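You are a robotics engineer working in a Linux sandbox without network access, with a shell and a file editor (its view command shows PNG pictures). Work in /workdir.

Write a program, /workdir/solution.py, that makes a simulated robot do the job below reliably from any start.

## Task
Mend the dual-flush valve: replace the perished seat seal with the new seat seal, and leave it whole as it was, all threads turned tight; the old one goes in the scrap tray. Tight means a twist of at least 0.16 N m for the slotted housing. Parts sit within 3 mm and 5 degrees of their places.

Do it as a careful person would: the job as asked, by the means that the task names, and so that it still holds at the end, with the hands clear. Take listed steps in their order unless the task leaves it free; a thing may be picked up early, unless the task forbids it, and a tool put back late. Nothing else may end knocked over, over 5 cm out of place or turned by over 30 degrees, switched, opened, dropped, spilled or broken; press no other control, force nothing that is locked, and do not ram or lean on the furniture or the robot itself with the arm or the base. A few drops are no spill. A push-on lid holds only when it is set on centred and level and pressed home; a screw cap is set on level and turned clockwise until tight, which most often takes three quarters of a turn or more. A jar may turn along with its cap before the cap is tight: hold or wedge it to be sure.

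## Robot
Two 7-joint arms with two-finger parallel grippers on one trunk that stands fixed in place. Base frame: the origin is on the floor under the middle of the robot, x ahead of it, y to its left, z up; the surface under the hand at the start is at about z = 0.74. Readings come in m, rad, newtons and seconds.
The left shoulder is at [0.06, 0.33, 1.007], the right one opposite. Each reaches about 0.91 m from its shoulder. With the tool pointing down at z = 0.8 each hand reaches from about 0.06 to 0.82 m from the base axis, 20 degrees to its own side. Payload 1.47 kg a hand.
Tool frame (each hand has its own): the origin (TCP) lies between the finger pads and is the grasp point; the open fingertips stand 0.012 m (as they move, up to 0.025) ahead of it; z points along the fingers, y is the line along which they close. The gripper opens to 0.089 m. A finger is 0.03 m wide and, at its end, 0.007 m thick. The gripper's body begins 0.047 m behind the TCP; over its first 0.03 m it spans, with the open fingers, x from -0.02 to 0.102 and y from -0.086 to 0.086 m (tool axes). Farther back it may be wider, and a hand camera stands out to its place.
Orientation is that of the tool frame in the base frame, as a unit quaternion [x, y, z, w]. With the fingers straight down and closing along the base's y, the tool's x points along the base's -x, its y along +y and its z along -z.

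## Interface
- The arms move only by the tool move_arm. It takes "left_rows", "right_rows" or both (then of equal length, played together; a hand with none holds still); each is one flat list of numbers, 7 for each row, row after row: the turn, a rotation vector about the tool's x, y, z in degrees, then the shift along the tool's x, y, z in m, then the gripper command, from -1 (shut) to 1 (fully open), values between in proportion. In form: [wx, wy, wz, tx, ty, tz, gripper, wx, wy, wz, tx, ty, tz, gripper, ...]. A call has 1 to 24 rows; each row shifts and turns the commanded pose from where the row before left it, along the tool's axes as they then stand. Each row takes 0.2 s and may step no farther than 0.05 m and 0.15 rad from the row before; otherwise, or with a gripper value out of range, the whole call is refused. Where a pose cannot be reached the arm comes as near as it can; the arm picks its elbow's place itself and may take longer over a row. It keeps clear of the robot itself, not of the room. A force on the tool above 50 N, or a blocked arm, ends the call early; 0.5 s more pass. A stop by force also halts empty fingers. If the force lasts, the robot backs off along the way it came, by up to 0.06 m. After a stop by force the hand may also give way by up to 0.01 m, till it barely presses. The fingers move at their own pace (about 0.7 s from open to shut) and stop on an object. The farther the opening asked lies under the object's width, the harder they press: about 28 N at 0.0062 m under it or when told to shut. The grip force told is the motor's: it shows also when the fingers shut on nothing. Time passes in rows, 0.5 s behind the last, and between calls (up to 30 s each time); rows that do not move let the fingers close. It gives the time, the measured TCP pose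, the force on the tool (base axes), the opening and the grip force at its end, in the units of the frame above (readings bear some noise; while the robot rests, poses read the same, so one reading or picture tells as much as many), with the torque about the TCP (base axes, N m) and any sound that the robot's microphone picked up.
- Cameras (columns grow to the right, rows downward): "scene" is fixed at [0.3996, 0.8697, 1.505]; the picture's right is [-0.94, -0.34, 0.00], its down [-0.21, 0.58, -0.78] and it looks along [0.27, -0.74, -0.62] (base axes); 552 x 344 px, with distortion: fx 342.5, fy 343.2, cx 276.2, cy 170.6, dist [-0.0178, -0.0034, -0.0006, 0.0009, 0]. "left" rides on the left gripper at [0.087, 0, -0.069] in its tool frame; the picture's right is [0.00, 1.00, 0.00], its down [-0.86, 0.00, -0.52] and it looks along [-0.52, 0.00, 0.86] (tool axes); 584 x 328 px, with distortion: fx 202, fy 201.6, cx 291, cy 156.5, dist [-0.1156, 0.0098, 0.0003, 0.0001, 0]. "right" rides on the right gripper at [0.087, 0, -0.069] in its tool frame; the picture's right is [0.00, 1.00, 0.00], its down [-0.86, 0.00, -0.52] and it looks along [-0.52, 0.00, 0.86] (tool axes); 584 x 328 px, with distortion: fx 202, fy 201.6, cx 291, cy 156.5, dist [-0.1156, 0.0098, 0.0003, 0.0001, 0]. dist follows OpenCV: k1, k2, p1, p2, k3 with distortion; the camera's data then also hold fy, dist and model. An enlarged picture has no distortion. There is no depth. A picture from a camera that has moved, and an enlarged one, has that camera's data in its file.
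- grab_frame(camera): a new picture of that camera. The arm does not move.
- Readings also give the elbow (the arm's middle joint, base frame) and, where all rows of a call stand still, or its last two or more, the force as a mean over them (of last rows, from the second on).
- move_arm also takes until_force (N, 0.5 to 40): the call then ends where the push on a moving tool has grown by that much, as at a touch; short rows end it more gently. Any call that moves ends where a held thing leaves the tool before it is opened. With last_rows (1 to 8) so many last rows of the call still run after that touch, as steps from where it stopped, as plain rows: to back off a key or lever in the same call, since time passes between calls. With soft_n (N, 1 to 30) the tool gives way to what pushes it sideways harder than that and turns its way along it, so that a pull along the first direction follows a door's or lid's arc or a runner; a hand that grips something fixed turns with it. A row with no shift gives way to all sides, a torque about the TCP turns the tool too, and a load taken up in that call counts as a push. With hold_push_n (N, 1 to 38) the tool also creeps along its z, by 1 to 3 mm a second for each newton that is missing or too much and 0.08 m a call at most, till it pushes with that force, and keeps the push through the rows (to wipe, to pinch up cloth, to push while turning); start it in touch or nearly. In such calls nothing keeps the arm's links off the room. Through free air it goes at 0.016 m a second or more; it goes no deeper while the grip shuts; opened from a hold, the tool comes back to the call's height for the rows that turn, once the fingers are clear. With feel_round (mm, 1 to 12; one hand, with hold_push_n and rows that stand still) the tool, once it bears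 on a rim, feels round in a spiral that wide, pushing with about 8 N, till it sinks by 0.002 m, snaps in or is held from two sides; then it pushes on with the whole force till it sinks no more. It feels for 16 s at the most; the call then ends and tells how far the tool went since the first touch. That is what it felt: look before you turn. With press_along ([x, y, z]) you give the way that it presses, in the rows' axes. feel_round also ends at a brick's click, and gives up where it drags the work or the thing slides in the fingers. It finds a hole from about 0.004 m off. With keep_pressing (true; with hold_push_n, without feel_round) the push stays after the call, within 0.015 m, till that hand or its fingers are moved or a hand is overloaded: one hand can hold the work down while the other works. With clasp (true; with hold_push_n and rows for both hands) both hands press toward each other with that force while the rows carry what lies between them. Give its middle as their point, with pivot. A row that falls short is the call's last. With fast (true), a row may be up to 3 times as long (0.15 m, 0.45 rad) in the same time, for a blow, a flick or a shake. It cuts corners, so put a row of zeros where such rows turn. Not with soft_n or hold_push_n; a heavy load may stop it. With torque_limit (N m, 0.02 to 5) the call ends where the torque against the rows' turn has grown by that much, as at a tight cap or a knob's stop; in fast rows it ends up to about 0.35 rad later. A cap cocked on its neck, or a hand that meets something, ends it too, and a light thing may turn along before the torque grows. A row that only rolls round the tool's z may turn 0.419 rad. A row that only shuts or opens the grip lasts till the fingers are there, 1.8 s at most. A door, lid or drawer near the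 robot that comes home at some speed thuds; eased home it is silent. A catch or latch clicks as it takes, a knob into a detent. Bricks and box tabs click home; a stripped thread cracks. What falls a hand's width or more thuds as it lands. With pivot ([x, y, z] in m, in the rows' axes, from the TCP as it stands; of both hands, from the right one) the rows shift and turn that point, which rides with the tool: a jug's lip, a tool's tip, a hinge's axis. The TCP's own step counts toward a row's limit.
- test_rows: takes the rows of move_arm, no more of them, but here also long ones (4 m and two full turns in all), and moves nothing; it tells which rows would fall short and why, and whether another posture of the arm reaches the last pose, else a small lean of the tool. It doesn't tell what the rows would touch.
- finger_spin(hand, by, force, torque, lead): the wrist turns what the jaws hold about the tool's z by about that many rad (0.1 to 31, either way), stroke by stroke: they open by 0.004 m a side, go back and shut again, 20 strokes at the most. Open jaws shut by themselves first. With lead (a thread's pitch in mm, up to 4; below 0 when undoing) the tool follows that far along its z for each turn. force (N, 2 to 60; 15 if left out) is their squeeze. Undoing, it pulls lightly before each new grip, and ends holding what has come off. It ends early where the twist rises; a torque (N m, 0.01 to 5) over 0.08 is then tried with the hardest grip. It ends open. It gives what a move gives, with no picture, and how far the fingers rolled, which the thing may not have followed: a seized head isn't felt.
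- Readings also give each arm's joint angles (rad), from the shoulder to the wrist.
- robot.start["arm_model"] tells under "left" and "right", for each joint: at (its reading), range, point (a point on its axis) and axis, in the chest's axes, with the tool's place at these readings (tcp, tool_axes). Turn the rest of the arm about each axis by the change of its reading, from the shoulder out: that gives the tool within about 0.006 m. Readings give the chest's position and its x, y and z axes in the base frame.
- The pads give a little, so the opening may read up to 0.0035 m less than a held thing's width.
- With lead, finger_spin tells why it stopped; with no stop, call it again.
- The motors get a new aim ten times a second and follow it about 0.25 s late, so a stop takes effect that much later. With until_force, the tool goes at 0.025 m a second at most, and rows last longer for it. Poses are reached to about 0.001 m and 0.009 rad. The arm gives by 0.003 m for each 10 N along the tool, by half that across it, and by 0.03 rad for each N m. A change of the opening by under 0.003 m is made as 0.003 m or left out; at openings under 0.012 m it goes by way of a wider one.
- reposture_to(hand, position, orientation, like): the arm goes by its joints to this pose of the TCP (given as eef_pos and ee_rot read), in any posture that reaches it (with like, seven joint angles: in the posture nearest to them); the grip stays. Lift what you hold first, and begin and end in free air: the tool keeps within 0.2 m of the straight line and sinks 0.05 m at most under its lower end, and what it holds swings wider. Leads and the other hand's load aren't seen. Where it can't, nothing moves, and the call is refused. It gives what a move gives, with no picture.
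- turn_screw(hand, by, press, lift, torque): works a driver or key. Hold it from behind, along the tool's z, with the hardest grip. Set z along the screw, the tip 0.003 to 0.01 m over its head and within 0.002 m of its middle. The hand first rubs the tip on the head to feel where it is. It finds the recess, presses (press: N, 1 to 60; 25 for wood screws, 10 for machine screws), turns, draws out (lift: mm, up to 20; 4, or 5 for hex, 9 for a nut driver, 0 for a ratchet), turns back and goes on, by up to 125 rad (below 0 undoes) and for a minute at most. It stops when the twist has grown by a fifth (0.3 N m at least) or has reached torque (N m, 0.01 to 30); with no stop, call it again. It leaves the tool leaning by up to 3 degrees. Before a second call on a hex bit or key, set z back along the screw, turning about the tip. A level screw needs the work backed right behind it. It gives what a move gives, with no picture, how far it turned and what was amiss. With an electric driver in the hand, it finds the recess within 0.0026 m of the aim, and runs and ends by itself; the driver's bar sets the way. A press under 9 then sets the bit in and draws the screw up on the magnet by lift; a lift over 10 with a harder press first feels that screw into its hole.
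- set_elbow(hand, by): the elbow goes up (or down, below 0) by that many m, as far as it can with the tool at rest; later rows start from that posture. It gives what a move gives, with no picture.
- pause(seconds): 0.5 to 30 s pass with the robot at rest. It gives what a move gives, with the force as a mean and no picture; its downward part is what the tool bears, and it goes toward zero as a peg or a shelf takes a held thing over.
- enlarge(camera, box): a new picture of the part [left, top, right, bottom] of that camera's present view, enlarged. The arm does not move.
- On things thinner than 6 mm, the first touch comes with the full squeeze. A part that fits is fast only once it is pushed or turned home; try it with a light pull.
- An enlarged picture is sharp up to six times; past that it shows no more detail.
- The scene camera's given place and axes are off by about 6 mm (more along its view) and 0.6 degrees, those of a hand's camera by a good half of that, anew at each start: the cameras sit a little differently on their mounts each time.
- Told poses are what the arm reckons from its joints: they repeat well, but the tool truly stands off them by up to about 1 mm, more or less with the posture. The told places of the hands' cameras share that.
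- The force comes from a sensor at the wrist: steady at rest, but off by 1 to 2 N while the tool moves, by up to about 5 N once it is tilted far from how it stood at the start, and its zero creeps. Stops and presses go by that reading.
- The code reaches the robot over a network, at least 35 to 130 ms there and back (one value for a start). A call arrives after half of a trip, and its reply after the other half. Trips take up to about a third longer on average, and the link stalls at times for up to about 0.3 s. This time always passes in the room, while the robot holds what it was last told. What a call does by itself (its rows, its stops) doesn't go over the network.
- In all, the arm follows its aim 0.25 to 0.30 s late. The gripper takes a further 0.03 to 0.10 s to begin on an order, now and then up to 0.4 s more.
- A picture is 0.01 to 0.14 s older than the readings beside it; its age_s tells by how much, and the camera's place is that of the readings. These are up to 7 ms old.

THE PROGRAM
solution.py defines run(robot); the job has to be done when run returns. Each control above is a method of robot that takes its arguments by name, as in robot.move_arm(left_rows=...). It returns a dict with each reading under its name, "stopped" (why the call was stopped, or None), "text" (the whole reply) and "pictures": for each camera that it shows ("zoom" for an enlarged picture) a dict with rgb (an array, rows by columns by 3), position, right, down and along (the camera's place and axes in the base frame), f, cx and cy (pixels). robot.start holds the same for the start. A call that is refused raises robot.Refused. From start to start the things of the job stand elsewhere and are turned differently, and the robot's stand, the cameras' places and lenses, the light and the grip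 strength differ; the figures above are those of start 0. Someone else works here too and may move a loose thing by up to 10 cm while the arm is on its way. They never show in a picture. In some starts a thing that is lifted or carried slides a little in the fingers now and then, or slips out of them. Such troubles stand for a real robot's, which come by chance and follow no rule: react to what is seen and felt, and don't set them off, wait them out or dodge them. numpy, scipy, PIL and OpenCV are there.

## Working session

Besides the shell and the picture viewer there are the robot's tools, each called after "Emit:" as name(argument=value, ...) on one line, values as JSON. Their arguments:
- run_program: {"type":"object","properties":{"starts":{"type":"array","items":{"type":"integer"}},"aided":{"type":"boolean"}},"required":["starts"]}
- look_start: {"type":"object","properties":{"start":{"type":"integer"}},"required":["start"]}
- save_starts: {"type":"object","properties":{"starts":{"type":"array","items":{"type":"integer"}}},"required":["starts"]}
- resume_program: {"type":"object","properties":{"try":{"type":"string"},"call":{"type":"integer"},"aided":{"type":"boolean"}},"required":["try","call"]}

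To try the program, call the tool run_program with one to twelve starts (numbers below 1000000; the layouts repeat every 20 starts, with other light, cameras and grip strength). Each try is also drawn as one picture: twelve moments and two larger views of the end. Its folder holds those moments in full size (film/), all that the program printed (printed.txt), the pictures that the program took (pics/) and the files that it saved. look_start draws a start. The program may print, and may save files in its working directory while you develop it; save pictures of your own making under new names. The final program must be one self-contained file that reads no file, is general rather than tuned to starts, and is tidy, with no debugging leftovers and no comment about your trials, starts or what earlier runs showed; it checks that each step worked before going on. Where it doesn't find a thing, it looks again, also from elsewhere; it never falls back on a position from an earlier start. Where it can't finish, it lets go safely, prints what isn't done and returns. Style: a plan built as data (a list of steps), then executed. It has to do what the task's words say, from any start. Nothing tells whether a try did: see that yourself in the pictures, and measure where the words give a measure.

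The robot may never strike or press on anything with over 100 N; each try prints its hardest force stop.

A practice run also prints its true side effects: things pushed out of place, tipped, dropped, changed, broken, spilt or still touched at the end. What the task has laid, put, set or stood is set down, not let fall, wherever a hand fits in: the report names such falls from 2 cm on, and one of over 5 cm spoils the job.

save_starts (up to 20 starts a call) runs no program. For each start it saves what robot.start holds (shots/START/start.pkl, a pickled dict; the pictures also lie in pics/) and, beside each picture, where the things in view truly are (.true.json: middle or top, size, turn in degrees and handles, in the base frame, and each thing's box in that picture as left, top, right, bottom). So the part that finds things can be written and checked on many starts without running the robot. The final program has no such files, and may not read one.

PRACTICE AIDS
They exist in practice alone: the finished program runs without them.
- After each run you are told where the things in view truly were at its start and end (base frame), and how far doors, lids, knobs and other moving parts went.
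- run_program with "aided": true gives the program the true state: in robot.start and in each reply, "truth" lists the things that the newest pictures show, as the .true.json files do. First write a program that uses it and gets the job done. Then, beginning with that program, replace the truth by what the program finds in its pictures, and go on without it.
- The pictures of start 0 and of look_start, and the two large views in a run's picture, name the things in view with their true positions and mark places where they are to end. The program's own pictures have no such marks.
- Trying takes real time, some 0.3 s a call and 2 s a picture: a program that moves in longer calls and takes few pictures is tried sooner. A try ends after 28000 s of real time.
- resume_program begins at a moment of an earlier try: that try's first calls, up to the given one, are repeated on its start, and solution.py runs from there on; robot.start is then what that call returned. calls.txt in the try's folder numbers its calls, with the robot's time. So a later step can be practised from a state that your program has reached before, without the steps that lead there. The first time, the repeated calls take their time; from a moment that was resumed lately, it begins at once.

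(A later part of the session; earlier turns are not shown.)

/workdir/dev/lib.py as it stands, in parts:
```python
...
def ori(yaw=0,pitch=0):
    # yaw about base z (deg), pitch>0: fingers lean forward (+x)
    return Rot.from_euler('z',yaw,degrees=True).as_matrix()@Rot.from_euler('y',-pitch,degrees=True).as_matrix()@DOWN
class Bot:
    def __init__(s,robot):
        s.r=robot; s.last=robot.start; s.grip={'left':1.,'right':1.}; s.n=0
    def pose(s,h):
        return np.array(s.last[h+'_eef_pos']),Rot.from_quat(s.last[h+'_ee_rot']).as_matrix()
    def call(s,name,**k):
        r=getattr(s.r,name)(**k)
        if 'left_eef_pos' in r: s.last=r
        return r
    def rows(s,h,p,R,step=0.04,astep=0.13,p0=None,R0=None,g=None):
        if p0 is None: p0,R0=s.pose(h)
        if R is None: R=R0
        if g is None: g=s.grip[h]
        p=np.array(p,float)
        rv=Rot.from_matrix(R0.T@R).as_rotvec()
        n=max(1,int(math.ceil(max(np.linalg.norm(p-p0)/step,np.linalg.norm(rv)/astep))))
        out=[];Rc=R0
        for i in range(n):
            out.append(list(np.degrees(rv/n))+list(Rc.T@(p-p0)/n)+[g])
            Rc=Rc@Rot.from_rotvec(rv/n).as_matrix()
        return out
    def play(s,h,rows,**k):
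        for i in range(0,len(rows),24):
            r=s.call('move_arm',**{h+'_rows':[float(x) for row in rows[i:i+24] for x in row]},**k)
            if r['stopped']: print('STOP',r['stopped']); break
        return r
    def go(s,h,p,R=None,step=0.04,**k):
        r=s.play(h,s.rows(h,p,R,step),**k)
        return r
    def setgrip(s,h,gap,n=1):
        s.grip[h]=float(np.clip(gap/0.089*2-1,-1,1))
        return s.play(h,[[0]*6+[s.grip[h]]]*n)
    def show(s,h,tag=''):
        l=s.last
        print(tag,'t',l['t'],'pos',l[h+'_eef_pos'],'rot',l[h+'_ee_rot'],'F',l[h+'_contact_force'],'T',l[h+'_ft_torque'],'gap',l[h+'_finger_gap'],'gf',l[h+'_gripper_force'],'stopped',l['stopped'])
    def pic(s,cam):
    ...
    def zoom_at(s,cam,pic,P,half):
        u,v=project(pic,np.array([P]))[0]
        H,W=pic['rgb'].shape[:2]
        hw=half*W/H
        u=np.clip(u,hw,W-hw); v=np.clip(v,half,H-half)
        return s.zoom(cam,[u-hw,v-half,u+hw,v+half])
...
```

View /workdir/runs/002_start0/film.png

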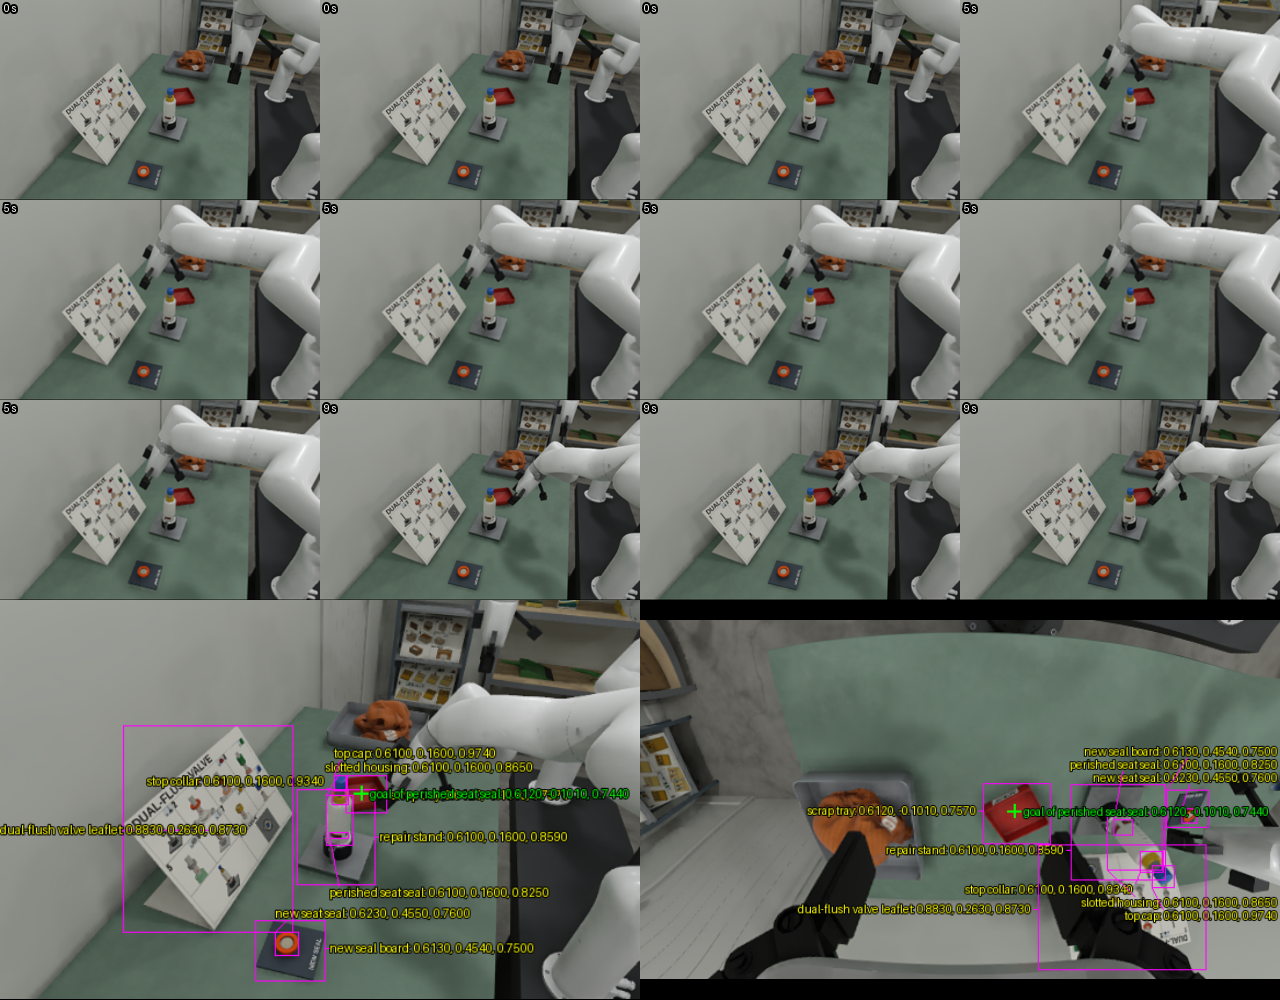

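```bash
cd /workdir; cat > dev/mont.py <<'E'
import sys
from PIL import Image, ImageDraw
out=sys.argv[1]; cols=int(sys.argv[2]); rot=int(sys.argv[3]); fs=sys.argv[4:]
ims=[Image.open(f).convert('RGB').rotate(rot) for f in fs]
w=max(i.width for i in ims); h=max(i.height for i in ims)
M=Image.new('RGB',(w*cols,h*((len(ims)+cols-1)//cols)))
for k,i in enumerate(ims):
    ImageDraw.Draw(i).text((2,2),fs[k].split('/')[-1],fill=(255,255,0))
    M.paste(i,((k%cols)*w,(k//cols)*h))
M.save(out)
E
cd runs/002_start0/pics; python3 ../../../dev/mont.py /workdir/pics/a.png 3 180 003_left.png 004_zoom.png 005_zoom.png 006_zoom.png 007_zoom.png 009_zoom.png 012_left.png 013_zoom.png 014_zoom.png 015_zoom.png 016_zoom.png 017_zoom.png
```

```text
(no output)
```

View /workdir/pics/a.png

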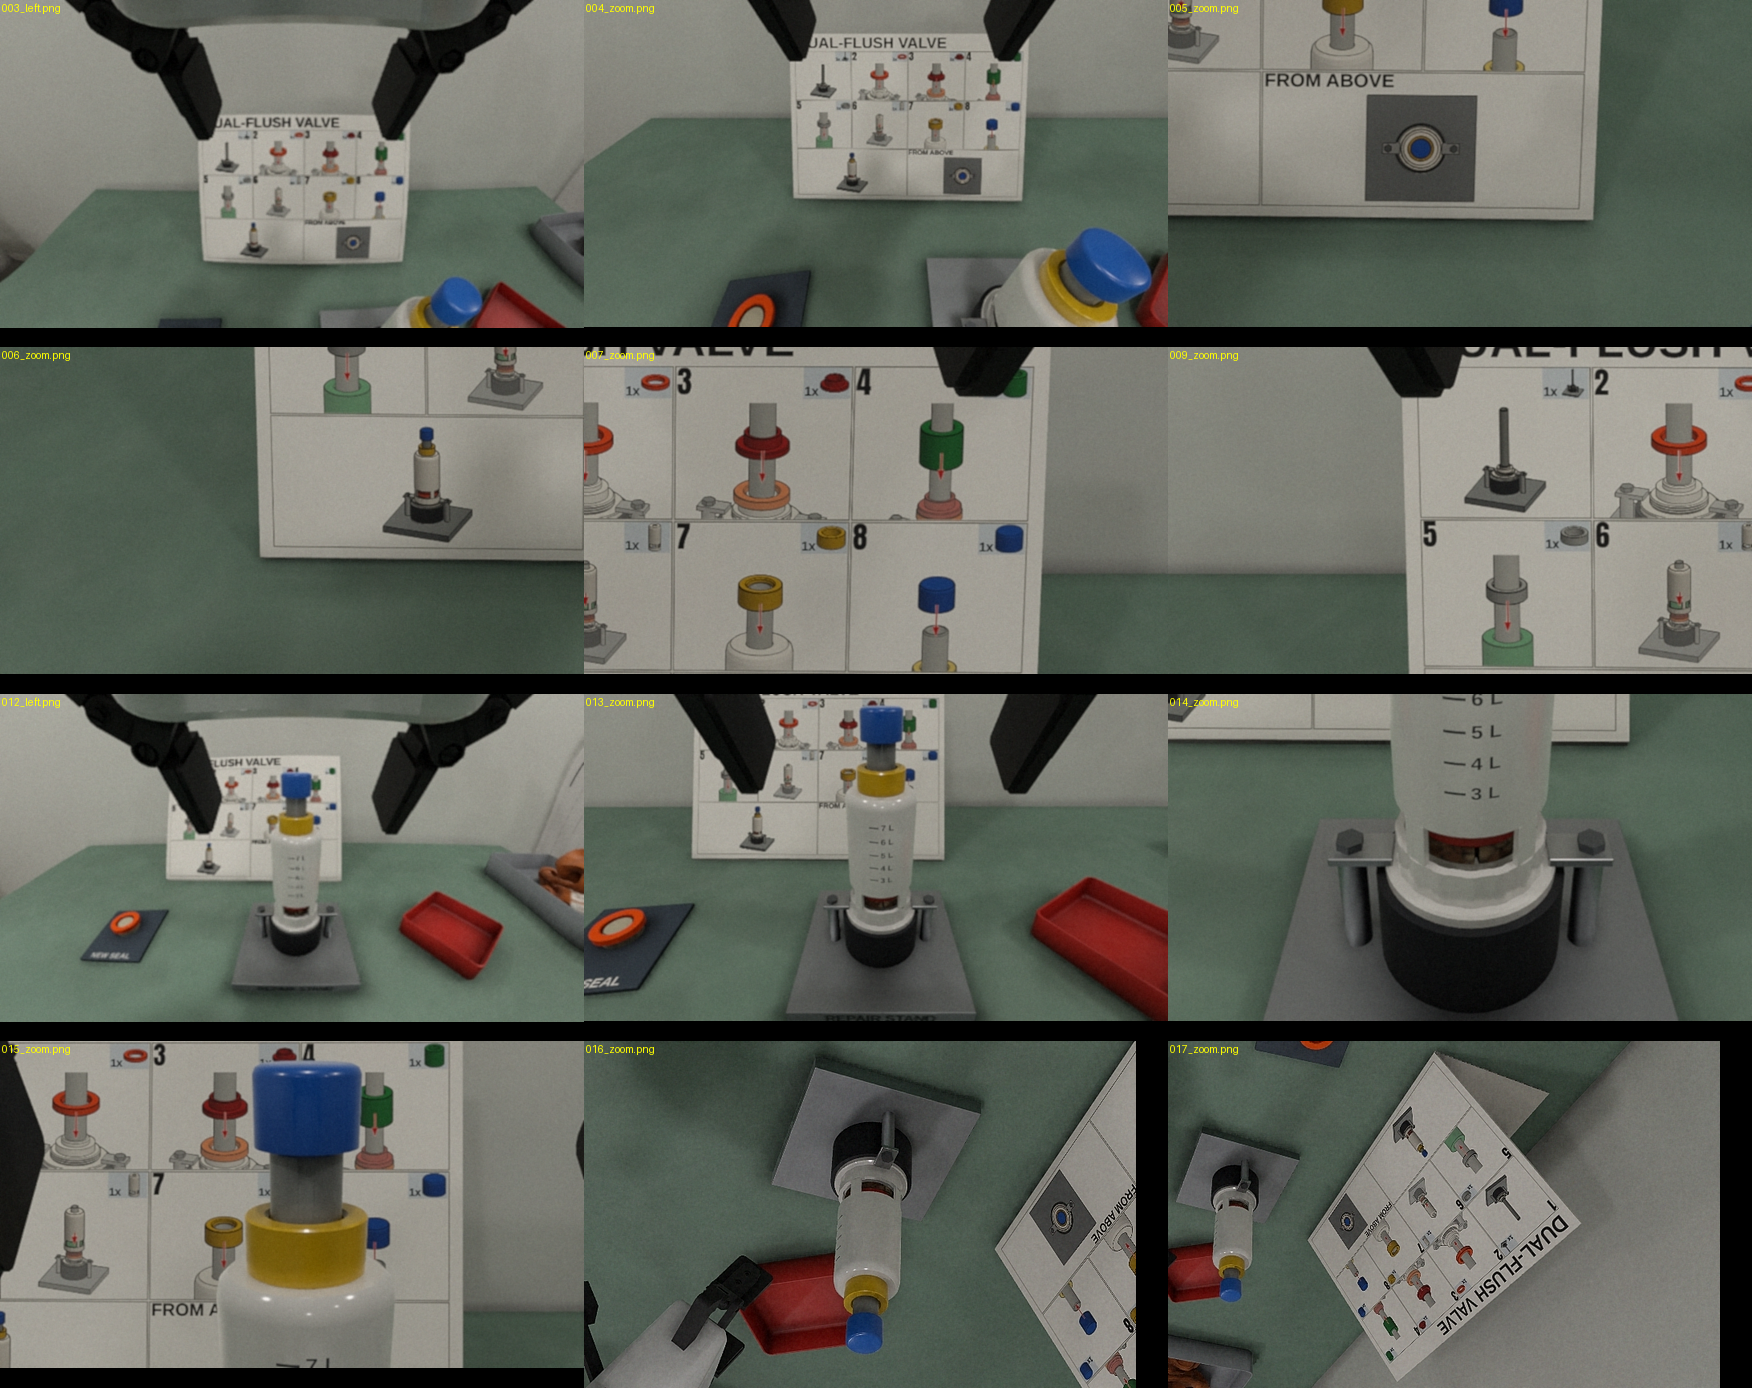

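```bash
cd /workdir; cat >> dev/lib.py <<'E'
def truth(r):
    for t in r.get('truth',[]):
        print('   T',t['name'],t.get('centre',t.get('top')),t['size'],'yaw',t['yaw'],'tilt',t.get('tilt'),t.get('foot_top_z'),{k:v for k,v in t.items() if k not in('name','centre','top','size','yaw','tilt','foot_top_z','box')} or '')
def snap(b,cam,P=None,half=50):
    r=b.r.grab_frame(camera=cam); p=r['pictures'][cam]
    if P is not None: b.zoom_at(cam,p,P,half)
    return r
E
cat > dev/e2.py <<'E'
def run(robot):
    b=Bot(robot); h='left'
    x,y=0.61,0.16
    b.go('right',[0.35,-0.25,1.15])
    b.go(h,[x,y,1.04],ori(0)); b.show(h)
    b.setgrip(h,0.05)
    b.go(h,[x,y,0.980],ori(0),0.02); b.show(h)
    r=snap(b,'scene',[x,y,1.03],50); truth(r)
    b.setgrip(h,0.0); b.show(h,'grip')
    r=snap(b,'left',[x,y,0.97],70); truth(r)
    for i in range(8):
        r=b.play(h,[[0,0,0,0,0,-0.002,-1]]); b.show(h,'pull'); print([l for l in r['text'].split('\n') if 'ound' in l])
    b.go(h,[x,y,1.03],ori(0),0.02); b.show(h)
    r=snap(b,'left',[x,y,0.99],70); truth(r)
    r=snap(b,'scene',[x,y,1.03],50); truth(r)
    b.go(h,[0.46,0.36,1.03],ori(0)); b.show(h)
    b.go(h,[0.46,0.36,0.78],ori(0)); b.show(h)
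    r=b.go(h,[0.46,0.36,0.745],ori(0),0.004,until_force=3); b.show(h,'set'); print(r['text'])
    b.setgrip(h,0.06)
    b.go(h,[0.46,0.36,1.03],ori(0)); b.show(h)
    b.go(h,[x,y,1.03],ori(0)); b.show(h)
    r=snap(b,'left',[x,y,0.96],50); truth(r)
    b.go(h,[x,y,0.97],ori(0),0.02); b.show(h)
    r=b.go(h,[x,y,0.925],ori(0),0.004,until_force=3); b.show(h,'down')
    r=snap(b,'left',[x,y,0.94],90); truth(r)
    r=snap(b,'scene',[x,y,0.98],40); truth(r)
E
cat dev/lib.py dev/e2.py > solution.py
```

```text
(no output)
```

Emit:
run_program(starts=[0], aided=true)

```text
start 0: the program ran to its end; ended at 33 s after 36 calls; force stops 0; side effects: none; picture: runs/003_start0/film.png
truly, at the start (base frame, m): new seat seal middle [0.623, 0.455, 0.76], turned -83.0 degrees; stop collar middle [0.61, 0.16, 0.934], turned -90.0 degrees; slotted housing middle [0.61, 0.16, 0.865], turned -90.0 degrees; top cap middle [0.61, 0.16, 0.974], turned -90.0 degrees; perished seat seal middle [0.61, 0.16, 0.825], turned -90.0 degrees; scrap top [0.612, -0.101, 0.744], turned -57.0 degrees
truly, at the end (base frame, m): new seat seal middle [0.623, 0.455, 0.76], turned -83.0 degrees; stop collar middle [0.61, 0.16, 0.934], turned -90.0 degrees; slotted housing middle [0.61, 0.16, 0.865], turned -90.0 degrees; top cap middle [0.462, 0.359, 0.751], turned -90.0 degrees; perished seat seal middle [0.61, 0.16, 0.825], turned -90.0 degrees; scrap top [0.612, -0.101, 0.744], turned -57.0 degrees; repair stand middle [0.61, 0.16, 0.859], turned -90.0 degrees; dual-flush valve leaflet middle [0.883, 0.263, 0.873], turned -91.0 degrees; scrap tray middle [0.612, -0.101, 0.757], turned -57.0 degrees; new seal board middle [0.613, 0.454, 0.75], turned -83.0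 degrees
11, 0.12, 0.021] yaw -83.0 tilt 0 [0.74, 0.761] 
 t 29.6 pos [0.6096, 0.1598, 0.9706] rot [-0.001, 1.0, 0.002, 0.0] F [0.1, -0.2, -0.2] T [0.04, 0.01, 0.0] gap 0.0596 gf 0.1 stopped None
STOP stopped in row 12 (left hand): the force on the tool changed by as much as was asked; the commanded pose now lies on the row's line, as far along as the tool got
down t 32.7 pos [0.6099, 0.1594, 0.9325] rot [-0.001, 1.0, 0.001, 0.001] F [0.4, 0.1, 0.5] T [0.0, 0.06, 0.0] gap 0.0596 gf 0.1 stopped stopped in row 12 (left hand): the force on the tool changed by as much as was asked; the commanded pose now lies on the row's line, as far along as the tool got
   T new seat seal [0.623, 0.455, 0.76] [0.048, 0.048, 0.008] yaw -83.0 tilt 0 [0.756, 0.764] 
   T stop collar [0.61, 0.16, 0.934] [0.038, 0.038, 0.018] yaw -90.0 tilt 0 [0.925, 0.943] 
   T slotted housing [0.61, 0.16, 0.865] [0.059, 0.059, 0.12] yaw -90.0 tilt 0 [0.805, 0.925] 
   T top cap [0.462, 0.359, 0.751] [0.031, 0.031, 0.022] yaw -90.0 tilt 0 [0.74, 0.762] 
   T perished seat seal [0.61, 0.16, 0.825] [0.048, 0.048, 0.008] yaw -90.0 tilt 0 [0.821, 0.829] 
   T scrap [0.612, -0.101, 0.744] [0.124, 0.124] yaw -57.0 tilt None None 
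   T repair stand [0.61, 0.16, 0.859] [0.16, 0.16, 0.239] yaw -90.0 tilt 0 [0.74, 0.979] 
   T dual-flush valve leaflet [0.883, 0.263, 0.873] [0.42, 0.193, 0.265] yaw -91.0 tilt 0 [0.74, 1.005] 
   T scrap tray [0.612, -0.101, 0.757] [0.13, 0.13, 0.035] yaw -57.0 tilt 0 [0.74, 0.775] 
   T new seal board [0.613, 0.454, 0.75] [0.11, 0.12, 0.021] yaw -83.0 tilt 0 [0.74, 0.761] 
   T new seat seal [0.623, 0.455, 0.76] [0.048, 0.048, 0.008] yaw -83.0 tilt 0 [0.756, 0.764] 
   T stop collar [0.61, 0.16, 0.934] [0.038, 0.038, 0.018] yaw -90.0 tilt 0 [0.925, 0.943] 
   T slotted housing [0.61, 0.16, 0.865] [0.059, 0.059, 0.12] yaw -90.0 tilt 0 [0.805, 0.925] 
   T top cap [0.462, 0.359, 0.751] [0.031, 0.031, 0.022] yaw -90.0 tilt 0 [0.74, 0.762] 
   T perished seat seal [0.61, 0.16, 0.825] [0.048, 0.048, 0.008] yaw -90.0 tilt 0 [0.821, 0.829] 
   T scrap [0.612, -0.101, 0.744] [0.124, 0.124] yaw -57.0 tilt None None 
   T repair stand [0.61, 0.16, 0.859] [0.16, 0.16, 0.239] yaw -90.0 tilt 0 [0.74, 0.979] 
   T dual-flush valve leaflet [0.883, 0.263, 0.873] [0.42, 0.193, 0.265] yaw -91.0 tilt 0 [0.74, 1.005] 
   T scrap tray [0.612, -0.101, 0.757] [0.13, 0.13, 0.035] yaw -57.0 tilt 0 [0.74, 0.775] 
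   T new seal board [0.613, 0.454, 0.75] [0.11, 0.12, 0.021] yaw -83.0 tilt 0 [0.74, 0.761]
```

```bash
cd /workdir/runs/003_start0; grep -v "^   T" printed.txt | grep -E "pos \[|STOP|ound" | cut -c1-200; cat calls.txt | tr '\n' ';'; cd pics; python3 ../../../dev/mont.py /workdir/pics/a.png 3 0 $(ls *zoom.png) $(ls *left.png | tail -2)
```

```text
 t 4.7 pos [0.6098, 0.1592, 1.0407] rot [0.001, 1.0, 0.0, -0.002] F [0.3, -0.4, 0.4] T [0.05, 0.05, 0.0] gap 0.0888 gf 0.1 stopped None
 t 7.3 pos [0.6103, 0.1607, 0.9797] rot [0.0, 1.0, 0.0, -0.001] F [0.3, -0.1, 0.3] T [0.0, 0.04, 0.0] gap 0.05 gf 0.2 stopped None
grip t 8.5 pos [0.6099, 0.1597, 0.9801] rot [0.0, 1.0, 0.0, -0.001] F [0.2, -1.2, -0.3] T [0.02, 0.0, 0.0] gap 0.0308 gf 27.8 stopped None
pull t 9.5 pos [0.6099, 0.1597, 0.9801] rot [0.0, 1.0, -0.001, -0.002] F [1.5, -2.1, -4.1] T [0.04, 0.01, 0.01] gap 0.0308 gf 28.1 stopped None
pull t 10.4 pos [0.6101, 0.1603, 0.9843] rot [0.0, 1.0, -0.001, 0.0] F [0.4, -0.8, 0.1] T [0.02, 0.05, 0.01] gap 0.0308 gf 28.0 stopped None
pull t 11.2 pos [0.6099, 0.16, 0.9861] rot [0.0, 1.0, -0.001, 0.001] F [0.3, 0.2, -0.4] T [-0.07, 0.04, -0.01] gap 0.0308 gf 27.8 stopped None
pull t 12.1 pos [0.6098, 0.16, 0.9882] rot [0.0, 1.0, 0.0, 0.001] F [0.2, 0.2, -0.3] T [-0.04, 0.02, 0.0] gap 0.0308 gf 27.9 stopped None
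pull t 12.9 pos [0.6098, 0.1601, 0.9899] rot [0.0, 1.0, 0.0, 0.001] F [0.4, -0.1, -0.1] T [-0.01, 0.05, -0.02] gap 0.0308 gf 27.5 stopped None
pull t 13.7 pos [0.6098, 0.1601, 0.9926] rot [0.0, 1.0, -0.001, 0.001] F [0.3, 0.0, -0.2] T [0.0, 0.03, 0.0] gap 0.0308 gf 28.0 stopped None
pull t 14.5 pos [0.6099, 0.1599, 0.9935] rot [0.0, 1.0, -0.001, 0.001] F [0.1, -0.2, -0.2] T [0.03, 0.02, -0.01] gap 0.0308 gf 27.8 stopped None
pull t 15.4 pos [0.61, 0.1599, 0.9958] rot [0.0, 1.0, -0.001, 0.001] F [0.0, -0.2, 0.2] T [0.03, 0.01, 0.0] gap 0.0308 gf 27.9 stopped None
 t 16.4 pos [0.6096, 0.1601, 1.0301] rot [0.0, 1.0, 0.0, 0.001] F [0.1, 0.0, -0.3] T [0.0, 0.02, 0.0] gap 0.0308 gf 28.0 stopped None
 t 18.9 pos [0.4603, 0.3607, 1.0309] rot [0.0, 1.0, 0.003, -0.002] F [0.1, 0.1, -0.3] T [-0.02, 0.02, -0.01] gap 0.0308 gf 27.9 stopped None
 t 21.1 pos [0.4596, 0.3592, 0.7799] rot [0.0, 1.0, -0.002, 0.001] F [0.2, -0.1, 0.0] T [0.02, 0.03, 0.0] gap 0.0308 gf 27.4 stopped None
STOP stopped in row 6 (left hand): the force on the tool changed by as much as was asked; the commanded pose now lies on the row's line, as far along as the tool got
set t 22.9 pos [0.461, 0.3591, 0.7651] rot [0.0, 1.0, -0.002, 0.001] F [0.1, 0.0, 1.5] T [0.04, 0.06, 0.0] gap 0.0308 gf 28.6 stopped stopped in row 6 (left hand): the force on the tool changed by as 
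 t 26.2 pos [0.4605, 0.359, 1.031] rot [0.0, 1.0, 0.002, 0.001] F [-0.1, 0.2, -0.1] T [-0.02, 0.0, -0.02] gap 0.0596 gf 0.0 stopped None
 t 28.2 pos [0.6111, 0.1609, 1.0283] rot [0.0, 1.0, -0.001, -0.003] F [-0.3, -0.1, 0.0] T [0.01, -0.06, 0.0] gap 0.0596 gf 0.1 stopped None
 t 29.6 pos [0.6096, 0.1598, 0.9706] rot [-0.001, 1.0, 0.002, 0.0] F [0.1, -0.2, -0.2] T [0.04, 0.01, 0.0] gap 0.0596 gf 0.1 stopped None
STOP stopped in row 12 (left hand): the force on the tool changed by as much as was asked; the commanded pose now lies on the row's line, as far along as the tool got
down t 32.7 pos [0.6099, 0.1594, 0.9325] rot [-0.001, 1.0, 0.001, 0.001] F [0.4, 0.1, 0.5] T [0.0, 0.06, 0.0] gap 0.0596 gf 0.1 stopped stopped in row 12 (left hand): the force on the tool changed by 
1 2.4 s move_arm;2 4.7 s move_arm;3 5.9 s move_arm;4 7.3 s move_arm;5 7.4 s grab_frame;6 7.5 s enlarge;7 8.5 s move_arm;8 8.6 s grab_frame;9 8.7 s enlarge;10 9.5 s move_arm;11 10.4 s move_arm;12 11.2 s move_arm;13 12.1 s move_arm;14 12.9 s move_arm;15 13.7 s move_arm;16 14.5 s move_arm;17 15.4 s move_arm;18 16.4 s move_arm;19 16.5 s grab_frame;20 16.6 s enlarge;21 16.6 s grab_frame;22 16.7 s enlarge;23 18.9 s move_arm;24 21.1 s move_arm;25 22.9 s move_arm;26 24.1 s move_arm;27 26.2 s move_arm;28 28.2 s move_arm;29 28.3 s grab_frame;30 28.4 s enlarge;31 29.6 s move_arm;32 32.7 s move_arm;33 32.8 s grab_frame;34 32.8 s enlarge;35 32.9 s grab_frame;36 33.0 s enlarge;
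```

View /workdir/pics/a.png

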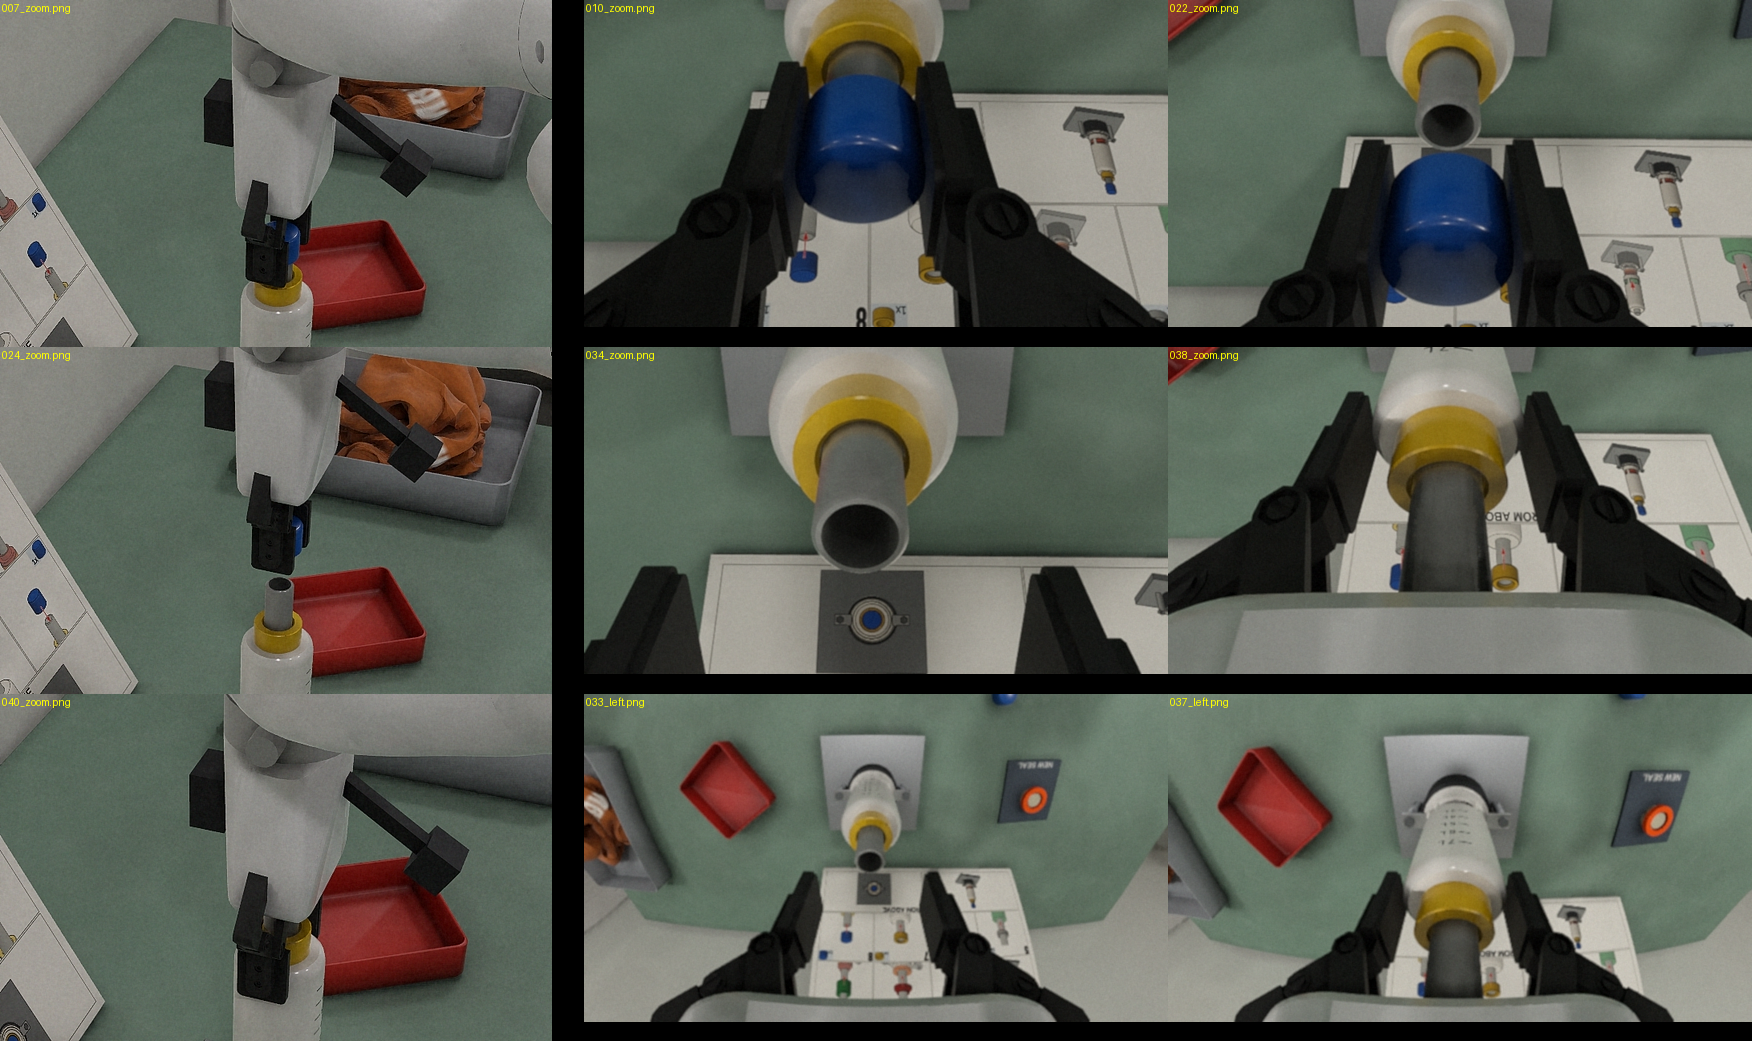

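```bash
cd /workdir; python3 - <<'E'
s=open('dev/lib.py').read()
s=s.replace("""s.r=robot; s.last=robot.start; s.grip={'left':1.,'right':1.}; s.n=0""","""s.r=robot; s.last=robot.start; s.n=0
        s.grip={h:(-1. if s.last[h+'_gripper_force']>5 else min(1.,s.last[h+'_finger_gap']/0.0888*2-1)) for h in ('left','right')}
        s.cmd={h:s.pose(h) for h in ('left','right')}""")
s=s.replace("if p0 is None: p0,R0=s.pose(h)","if p0 is None: p0,R0=s.cmd[h]")
s=s.replace("""            if r['stopped']: print('STOP',r['stopped']); break
""","""            if r['stopped']:
                print('STOP',r['stopped'][:110]); s.cmd[h]=s.pose(h); break
            p,R=s.cmd[h]
            for row in rows[i:i+24]:
                p=p+R@np.array(row[3:6]); R=R@Rot.from_rotvec(np.radians(row[:3])).as_matrix()
            s.cmd[h]=(p,R)
""")
s=s.replace("'stopped',l['stopped'])","'stopped',bool(l['stopped']),extra(l))")
s=s.replace("""    for t in r.get('truth',[]):
""","""    for t in r.get('truth',[]):
        key=str([t.get(k) for k in ('centre','top','yaw','tilt')])
        if SEEN.get(t['name'])==key: continue
        SEEN[t['name']]=key
""")
s+='''
SEEN={}
def extra(r):
    return [l for l in r['text'].split('\\n') if not l.startswith(('t:','left_','right_','chest','left joints','right joints','stopped in'))]
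'''
open('dev/lib.py','w').write(s)
E
cat > dev/e3.py <<'E'
def run(robot):
    b=Bot(robot); h='left'
    x,y=0.61,0.16
    b.go(h,[x,y,0.953],ori(0),0.02); b.show(h)
    b.setgrip(h,0.0); b.show(h,'grip')
    b.go(h,[x,y,1.03],ori(0),0.01); b.show(h)
    r=snap(b,'left',[x,y,0.99],70); truth(r)
    b.go(h,[0.46,0.26,1.03],ori(0)); b.show(h)
    b.go(h,[0.46,0.26,0.78],ori(0)); b.show(h)
    r=b.go(h,[0.46,0.26,0.745],ori(0),0.004,until_force=3); b.show(h,'set')
    b.setgrip(h,0.07)
    b.go(h,[0.46,0.26,1.03],ori(0)); b.show(h)
    b.go(h,[x,y,1.03],ori(0)); b.show(h)
    r=snap(b,'left',[x,y,0.96],50); truth(r)
    b.go(h,[x,y,0.935],ori(0),0.02); b.show(h)
    b.setgrip(h,0.0); b.show(h,'grip'); print(b.last['text'])
    r=snap(b,'left',[x,y,0.92],90); truth(r)
    r=snap(b,'scene',[x,y,0.93],40); truth(r)
    for i in range(6):
        b.play(h,[[0,0,-4,0,0,0,-1]]); b.show(h,'turn')
    r=snap(b,'scene'); truth(r)
    for i in range(6):
        b.play(h,[[0,0,-15,0,0,0,-1]]*2); b.show(h,'turn')
        r=snap(b,'scene'); truth(r)
    print(b.last['text'])
E
cat dev/lib.py dev/e3.py > solution.py
```

```text
(no output)
```

Emit:
resume_program(try="003_start0", call=31, aided=true)

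```text
start 0: the program ran to its end; ended at 61 s after 38 calls; force stops 0; side effects: dv housing is still touched; picture: runs/004_start0/film.png
truly, at the start (base frame, m): new seat seal middle [0.623, 0.455, 0.76], turned -83.0 degrees; stop collar middle [0.61, 0.16, 0.934], turned -90.0 degrees; slotted housing middle [0.61, 0.16, 0.865], turned -90.0 degrees; top cap middle [0.61, 0.16, 0.974], turned -90.0 degrees; perished seat seal middle [0.61, 0.16, 0.825], turned -90.0 degrees; scrap top [0.612, -0.101, 0.744], turned -57.0 degrees
truly, at the end (base frame, m): new seat seal middle [0.623, 0.455, 0.76], turned -83.0 degrees; lift disc middle [0.61, 0.16, 0.837], turned -90.0 degrees; stop collar middle [0.46, 0.259, 0.749], turned -90.0 degrees; slotted housing middle [0.61, 0.16, 0.866], turned 114.0 degrees; top cap middle [0.462, 0.359, 0.751], turned -90.0 degrees; perished seat seal middle [0.61, 0.16, 0.825], turned -90.0 degrees; scrap top [0.612, -0.101, 0.744], turned -57.0 degrees; repair stand middle [0.61, 0.16, 0.859], turned -90.0 degrees; dual-flush valve leaflet middle [0.883, 0.263, 0.873], turned -91.0 degrees; scrap tray middle [0.612, -0.101, 0.757], turned -57.0 degrees; new seal board middle [0.613, 0.454, 0.75], turned -83.0 degrees
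[0.13, -0.05, -0.08] gap 0.058 gf 28.1 stopped False []
   T lift disc [0.61, 0.16, 0.837] [0.046, 0.046, 0.016] yaw -90.0 tilt 0 [0.829, 0.845] 
   T slotted housing [0.61, 0.16, 0.865] [0.059, 0.059, 0.12] yaw -66.0 tilt 0 [0.805, 0.925] 
turn t 55.3 pos [0.6092, 0.1588, 0.9352] rot [-0.452, 0.892, 0.001, 0.0] F [2.1, -1.8, 0.1] T [0.06, 0.03, -0.03] gap 0.058 gf 27.2 stopped False []
   T slotted housing [0.61, 0.16, 0.865] [0.059, 0.059, 0.12] yaw -36.0 tilt 0 [0.805, 0.925] 
turn t 56.4 pos [0.6097, 0.1587, 0.9354] rot [-0.668, 0.744, 0.0, -0.001] F [2.2, -2.2, 0.4] T [0.04, 0.03, -0.04] gap 0.058 gf 27.5 stopped False []
   T slotted housing [0.61, 0.16, 0.866] [0.059, 0.059, 0.12] yaw -6.0 tilt 0 [0.806, 0.926] 
turn t 57.5 pos [0.6102, 0.1588, 0.9356] rot [0.837, -0.547, 0.001, 0.002] F [4.1, -2.0, 1.7] T [-0.02, 0.1, -0.05] gap 0.058 gf 27.8 stopped False []
   T slotted housing [0.61, 0.16, 0.866] [0.059, 0.059, 0.12] yaw 24.0 tilt 0 [0.806, 0.926] 
turn t 58.6 pos [0.6103, 0.159, 0.9358] rot [0.95, -0.311, 0.003, 0.002] F [4.6, -1.9, 1.9] T [-0.09, 0.01, -0.04] gap 0.058 gf 27.5 stopped False []
   T slotted housing [0.61, 0.16, 0.866] [0.059, 0.059, 0.12] yaw 54.0 tilt 0 [0.806, 0.926] 
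turn t 59.8 pos [0.6104, 0.1595, 0.936] rot [0.998, -0.057, 0.004, 0.001] F [3.7, -2.0, 0.8] T [-0.01, -0.07, -0.01] gap 0.058 gf 27.5 stopped False []
   T slotted housing [0.61, 0.16, 0.866] [0.059, 0.059, 0.12] yaw 84.0 tilt 0 [0.806, 0.926] 
turn t 60.9 pos [0.6105, 0.16, 0.9361] rot [0.978, 0.208, 0.003, 0.0] F [4.8, -1.1, 1.5] T [0.15, -0.02, -0.04] gap 0.058 gf 28.1 stopped False []
   T slotted housing [0.61, 0.16, 0.866] [0.059, 0.059, 0.12] yaw 114.0 tilt 0 [0.806, 0.926] 
t: 60.9
left_eef_pos: [0.6105, 0.16, 0.9361]
left_ee_rot: [0.978, 0.208, 0.003, 0.0]
left_contact_force: [4.8, -1.1, 1.5]
left_ft_torque: [0.15, -0.02, -0.04]
left_finger_gap: 0.058
left_gripper_force: 28.1
left_joint angles: [2.77, -0.515, -2.3, 1.625, -0.41, 1.183, 0.979]
left_elbow: [0.237, 0.3571, 1.245]
right_eef_pos: [0.3504, -0.2495, 1.1498]
right_ee_rot: [0.0, 1.0, 0.0, 0.0]
right_contact_force: [0.1, 0.3, -0.3]
right_ft_torque: [-0.04, 0.02, 0.01]
right_finger_gap: 0.0888
right_gripper_force: 0.1
right_joint angles: [0.49, -0.555, -0.141, 2.014, -0.075, 1.677, -2.78]
right_elbow: [-0.0339, -0.388, 1.283]
left joints allow a turn about the tool's z of: [4.363, -2.094]
chest position: [0.0002, 0.0, 1.0068]
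chest axes: [[1.0, 0.0, -0.0001], [0.0, 1.0, 0.0], [0.0001, 0.0, 1.0]]
```

```bash
cd /workdir/runs/004_start0; grep -v "^   T" printed.txt | grep -E "pos \[|STOP|ound|allow" | cut -c1-200; cat calls.txt | tr '\n' ';'; cd pics; ls; python3 ../../../dev/mont.py /workdir/pics/a.png 2 0 $(ls *zoom.png | tail -4)
```

```text
 t 30.5 pos [0.6099, 0.1601, 0.952] rot [-0.001, 1.0, -0.002, -0.001] F [0.0, 0.3, -0.1] T [-0.03, 0.0, -0.01] gap 0.0596 gf 0.1 stopped False []
grip t 32.2 pos [0.6098, 0.1599, 0.9525] rot [-0.001, 1.0, -0.003, 0.0] F [0.6, 0.1, -0.1] T [0.0, 0.09, 0.0] gap 0.0379 gf 27.6 stopped False []
 t 34.5 pos [0.6095, 0.16, 1.0298] rot [0.0, 1.0, -0.002, 0.0] F [0.4, 0.0, 0.2] T [0.0, 0.05, 0.0] gap 0.0379 gf 27.7 stopped False []
 t 36.5 pos [0.4597, 0.2603, 1.0293] rot [-0.001, 1.0, -0.002, -0.001] F [0.4, 0.2, 0.3] T [-0.02, 0.06, 0.0] gap 0.0379 gf 28.0 stopped False []
 t 38.5 pos [0.46, 0.2582, 0.7799] rot [0.0, 1.0, -0.002, 0.001] F [0.1, -0.5, 0.1] T [0.06, 0.02, -0.01] gap 0.0379 gf 27.8 stopped False []
STOP stopped in row 5 (left hand): the force on the tool changed by as much as was asked; the commanded pose now li
set t 40.2 pos [0.4607, 0.259, 0.7674] rot [-0.001, 1.0, -0.002, 0.0] F [-0.3, 0.3, 1.8] T [0.04, 0.03, 0.0] gap 0.0379 gf 28.1 stopped True []
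 t 43.6 pos [0.4594, 0.2599, 1.0302] rot [0.004, 1.0, 0.0, 0.0] F [-0.4, 0.0, 0.1] T [-0.01, -0.06, 0.0] gap 0.07 gf 0.2 stopped False []
 t 45.3 pos [0.6086, 0.1589, 1.0291] rot [0.003, 1.0, 0.0, 0.0] F [0.0, -0.4, -0.2] T [0.06, 0.0, 0.01] gap 0.07 gf 0.1 stopped False []
 t 47.1 pos [0.6088, 0.1591, 0.9347] rot [0.003, 1.0, 0.0, 0.001] F [0.2, -0.2, 0.2] T [0.02, 0.04, 0.01] gap 0.07 gf 0.1 stopped False []
grip t 48.7 pos [0.6088, 0.1596, 0.9348] rot [0.003, 1.0, 0.001, 0.001] F [0.3, 0.3, 0.1] T [-0.03, 0.06, 0.0] gap 0.058 gf 27.8 stopped False []
left joints allow a turn about the tool's z of: [0.698, -5.76]
turn t 50.1 pos [0.6088, 0.1596, 0.9348] rot [-0.029, 1.0, 0.001, 0.001] F [0.0, 0.2, 0.1] T [-0.01, -0.01, -0.3] gap 0.058 gf 27.7 stopped False []
turn t 50.9 pos [0.6088, 0.1595, 0.9349] rot [-0.062, 0.998, 0.001, 0.001] F [0.8, -1.0, 0.2] T [0.07, 0.05, -0.28] gap 0.058 gf 27.9 stopped False []
turn t 51.8 pos [0.6088, 0.1594, 0.9349] rot [-0.099, 0.995, 0.001, 0.001] F [0.5, 0.0, 0.3] T [0.01, 0.02, -0.23] gap 0.058 gf 27.6 stopped False []
turn t 52.6 pos [0.6088, 0.1593, 0.9349] rot [-0.134, 0.991, 0.001, 0.001] F [-0.2, -0.2, 0.1] T [0.06, -0.06, -0.16] gap 0.058 gf 27.9 stopped False []
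turn t 53.4 pos [0.6088, 0.1593, 0.9349] rot [-0.169, 0.986, 0.001, 0.001] F [0.7, -0.5, 0.2] T [0.05, 0.1, -0.13] gap 0.058 gf 27.5 stopped False []
turn t 54.2 pos [0.6089, 0.1592, 0.935] rot [-0.205, 0.979, 0.001, 0.001] F [-0.4, -1.3, -0.1] T [0.13, -0.05, -0.08] gap 0.058 gf 28.1 stopped False []
turn t 55.3 pos [0.6092, 0.1588, 0.9352] rot [-0.452, 0.892, 0.001, 0.0] F [2.1, -1.8, 0.1] T [0.06, 0.03, -0.03] gap 0.058 gf 27.2 stopped False []
turn t 56.4 pos [0.6097, 0.1587, 0.9354] rot [-0.668, 0.744, 0.0, -0.001] F [2.2, -2.2, 0.4] T [0.04, 0.03, -0.04] gap 0.058 gf 27.5 stopped False []
turn t 57.5 pos [0.6102, 0.1588, 0.9356] rot [0.837, -0.547, 0.001, 0.002] F [4.1, -2.0, 1.7] T [-0.02, 0.1, -0.05] gap 0.058 gf 27.8 stopped False []
turn t 58.6 pos [0.6103, 0.159, 0.9358] rot [0.95, -0.311, 0.003, 0.002] F [4.6, -1.9, 1.9] T [-0.09, 0.01, -0.04] gap 0.058 gf 27.5 stopped False []
turn t 59.8 pos [0.6104, 0.1595, 0.936] rot [0.998, -0.057, 0.004, 0.001] F [3.7, -2.0, 0.8] T [-0.01, -0.07, -0.01] gap 0.058 gf 27.5 stopped False []
turn t 60.9 pos [0.6105, 0.16, 0.9361] rot [0.978, 0.208, 0.003, 0.0] F [4.8, -1.1, 1.5] T [0.15, -0.02, -0.04] gap 0.058 gf 28.1 stopped False []
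left joints allow a turn about the tool's z of: [4.363, -2.094]
1 2.4 s move_arm;2 4.7 s move_arm;3 5.9 s move_arm;4 7.3 s move_arm;5 7.4 s grab_frame;6 7.5 s enlarge;7 8.5 s move_arm;8 8.6 s grab_frame;9 8.7 s enlarge;10 9.5 s move_arm;11 10.4 s move_arm;12 11.2 s move_arm;13 12.1 s move_arm;14 12.9 s move_arm;15 13.7 s move_arm;16 14.5 s move_arm;17 15.4 s move_arm;18 16.4 s move_arm;19 16.5 s grab_frame;20 16.6 s enlarge;21 16.6 s grab_frame;22 16.7 s enlarge;23 18.9 s move_arm;24 21.1 s move_arm;25 22.9 s move_arm;26 24.1 s move_arm;27 26.2 s move_arm;28 28.2 s move_arm;29 28.3 s grab_frame;30 28.4 s enlarge;31 29.6 s move_arm;32 30.5 s move_arm;33 32.2 s move_arm;34 34.5 s move_arm;35 34.6 s grab_frame;36 34.7 s enlarge;37 36.5 s move_arm;38 38.5 s move_arm;39 40.2 s move_arm;40 41.4 s move_arm;41 43.6 s move_arm;42 45.3 s move_arm;43 45.4 s grab_frame;44 45.5 s enlarge;45 47.1 s move_arm;46 48.7 s move_arm;47 48.8 s grab_frame;48 49.1 s enlarge;49 49.1 s grab_frame;50 49.2 s enlarge;51 50.1 s move_arm;52 50.9 s move_arm;53 51.8 s move_arm;54 52.6 s move_arm;55 53.4 s move_arm;56 54.2 s move_arm;57 54.3 s grab_frame;58 55.3 s move_arm;59 55.4 s grab_frame;60 56.4 s move_arm;61 56.5 s grab_frame;62 57.5 s move_arm;63 57.6 s grab_frame;64 58.6 s move_arm;65 58.7 s grab_frame;66 59.8 s move_arm;67 59.8 s grab_frame;68 60.9 s move_arm;69 60.9 s grab_frame;042_left.json
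042_left.png
043_zoom.json
043_zoom.png
052_left.json
052_left.png
053_zoom.json
053_zoom.png
056_left.json
056_left.png
057_zoom.json
057_zoom.png
058_scene.json
058_scene.png
059_zoom.json
059_zoom.png
067_scene.json
067_scene.png
069_scene.json
069_scene.png
071_scene.json
071_scene.png
073_scene.json
073_scene.png
075_scene.json
075_scene.png
077_scene.json
077_scene.png
079_scene.json
079_scene.png
```

View /workdir/pics/a.png

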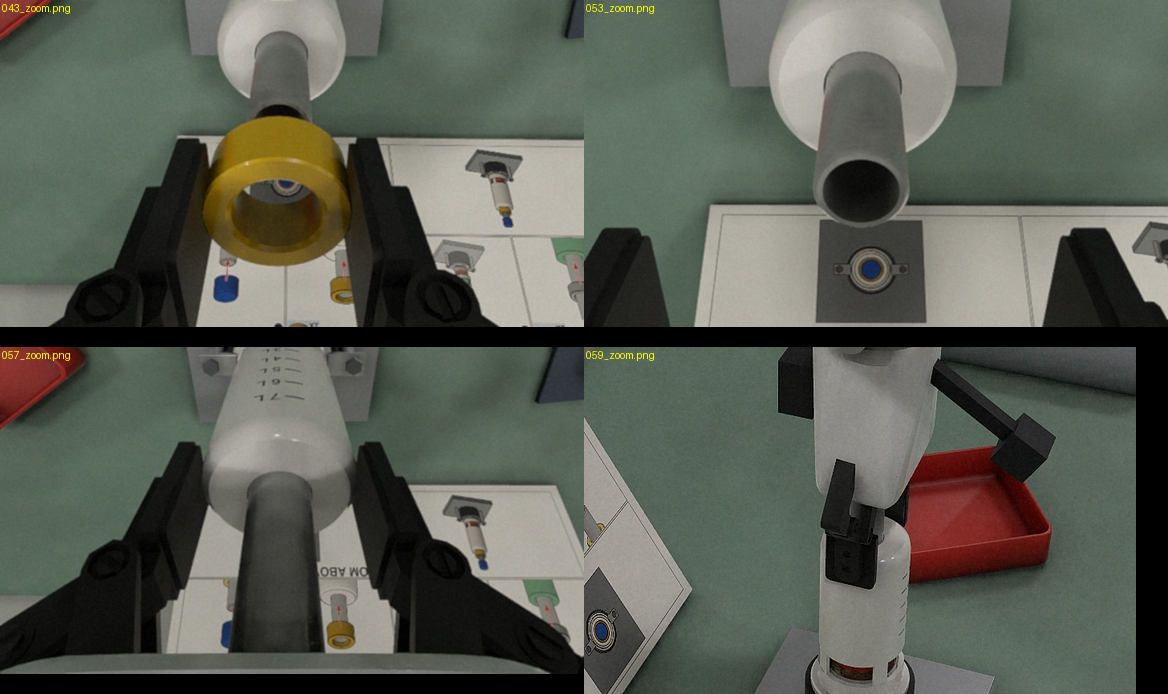

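```bash
cd /workdir; cat > dev/e4.py <<'E'
def run(robot):
    b=Bot(robot); h='left'
    x,y=0.61,0.16
    for i in range(3):
        r=b.call('finger_spin',hand=h,by=-12,force=30,torque=0.6,lead=-3); b.show(h,'spin')
        b.cmd[h]=b.pose(h)
        r=snap(b,'scene'); truth(r)
        if b.last[h+'_gripper_force']>5: break
    print(b.last['text'])
    b.grip[h]=-1
    p,R=b.pose(h)
    b.setgrip(h,0)
    b.go(h,p+[0,0,0.02],None,0.003,until_force=8); b.show(h,'lift')
    if b.last['stopped']: return
    b.go(h,[x,y,1.13],None,0.01); b.show(h,'lift')
    r=snap(b,'scene',[x,y,0.9],50); truth(r)
    b.go(h,[x,y,1.13],ori(0)); b.show(h,'lift')
    r=snap(b,'left',[x,y,1.0],90); truth(r)
    b.go(h,[0.46,0.46,1.13],ori(0)); b.show(h)
    b.go(h,[0.46,0.46,0.89],ori(0)); b.show(h)
    r=b.go(h,[0.46,0.46,0.85],ori(0),0.004,until_force=3); b.show(h,'set')
    b.setgrip(h,0.085)
    b.go(h,[0.46,0.46,1.03],ori(0)); b.show(h)
    b.go(h,[0.50,0.16,1.03],ori(0,30)); b.show(h)
    b.go(h,[0.52,0.16,0.92],ori(0,45)); b.show(h)
    r=snap(b,'left',[x,y,0.86],50); truth(r)
    b.zoom_at('left',r['pictures']['left'],[x,y,0.83],28)
    b.zoom_at('left',r['pictures']['left'],[x,y,0.89],28)
    b.zoom_at('left',r['pictures']['left'],[x,y,0.975],28)
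    r=snap(b,'scene',[x,y,0.86],30); truth(r)
    r=snap(b,'scene',[x-0.15,y,0.96],70); truth(r)
E
cat dev/lib.py dev/e4.py > solution.py
```

```text
(no output)
```

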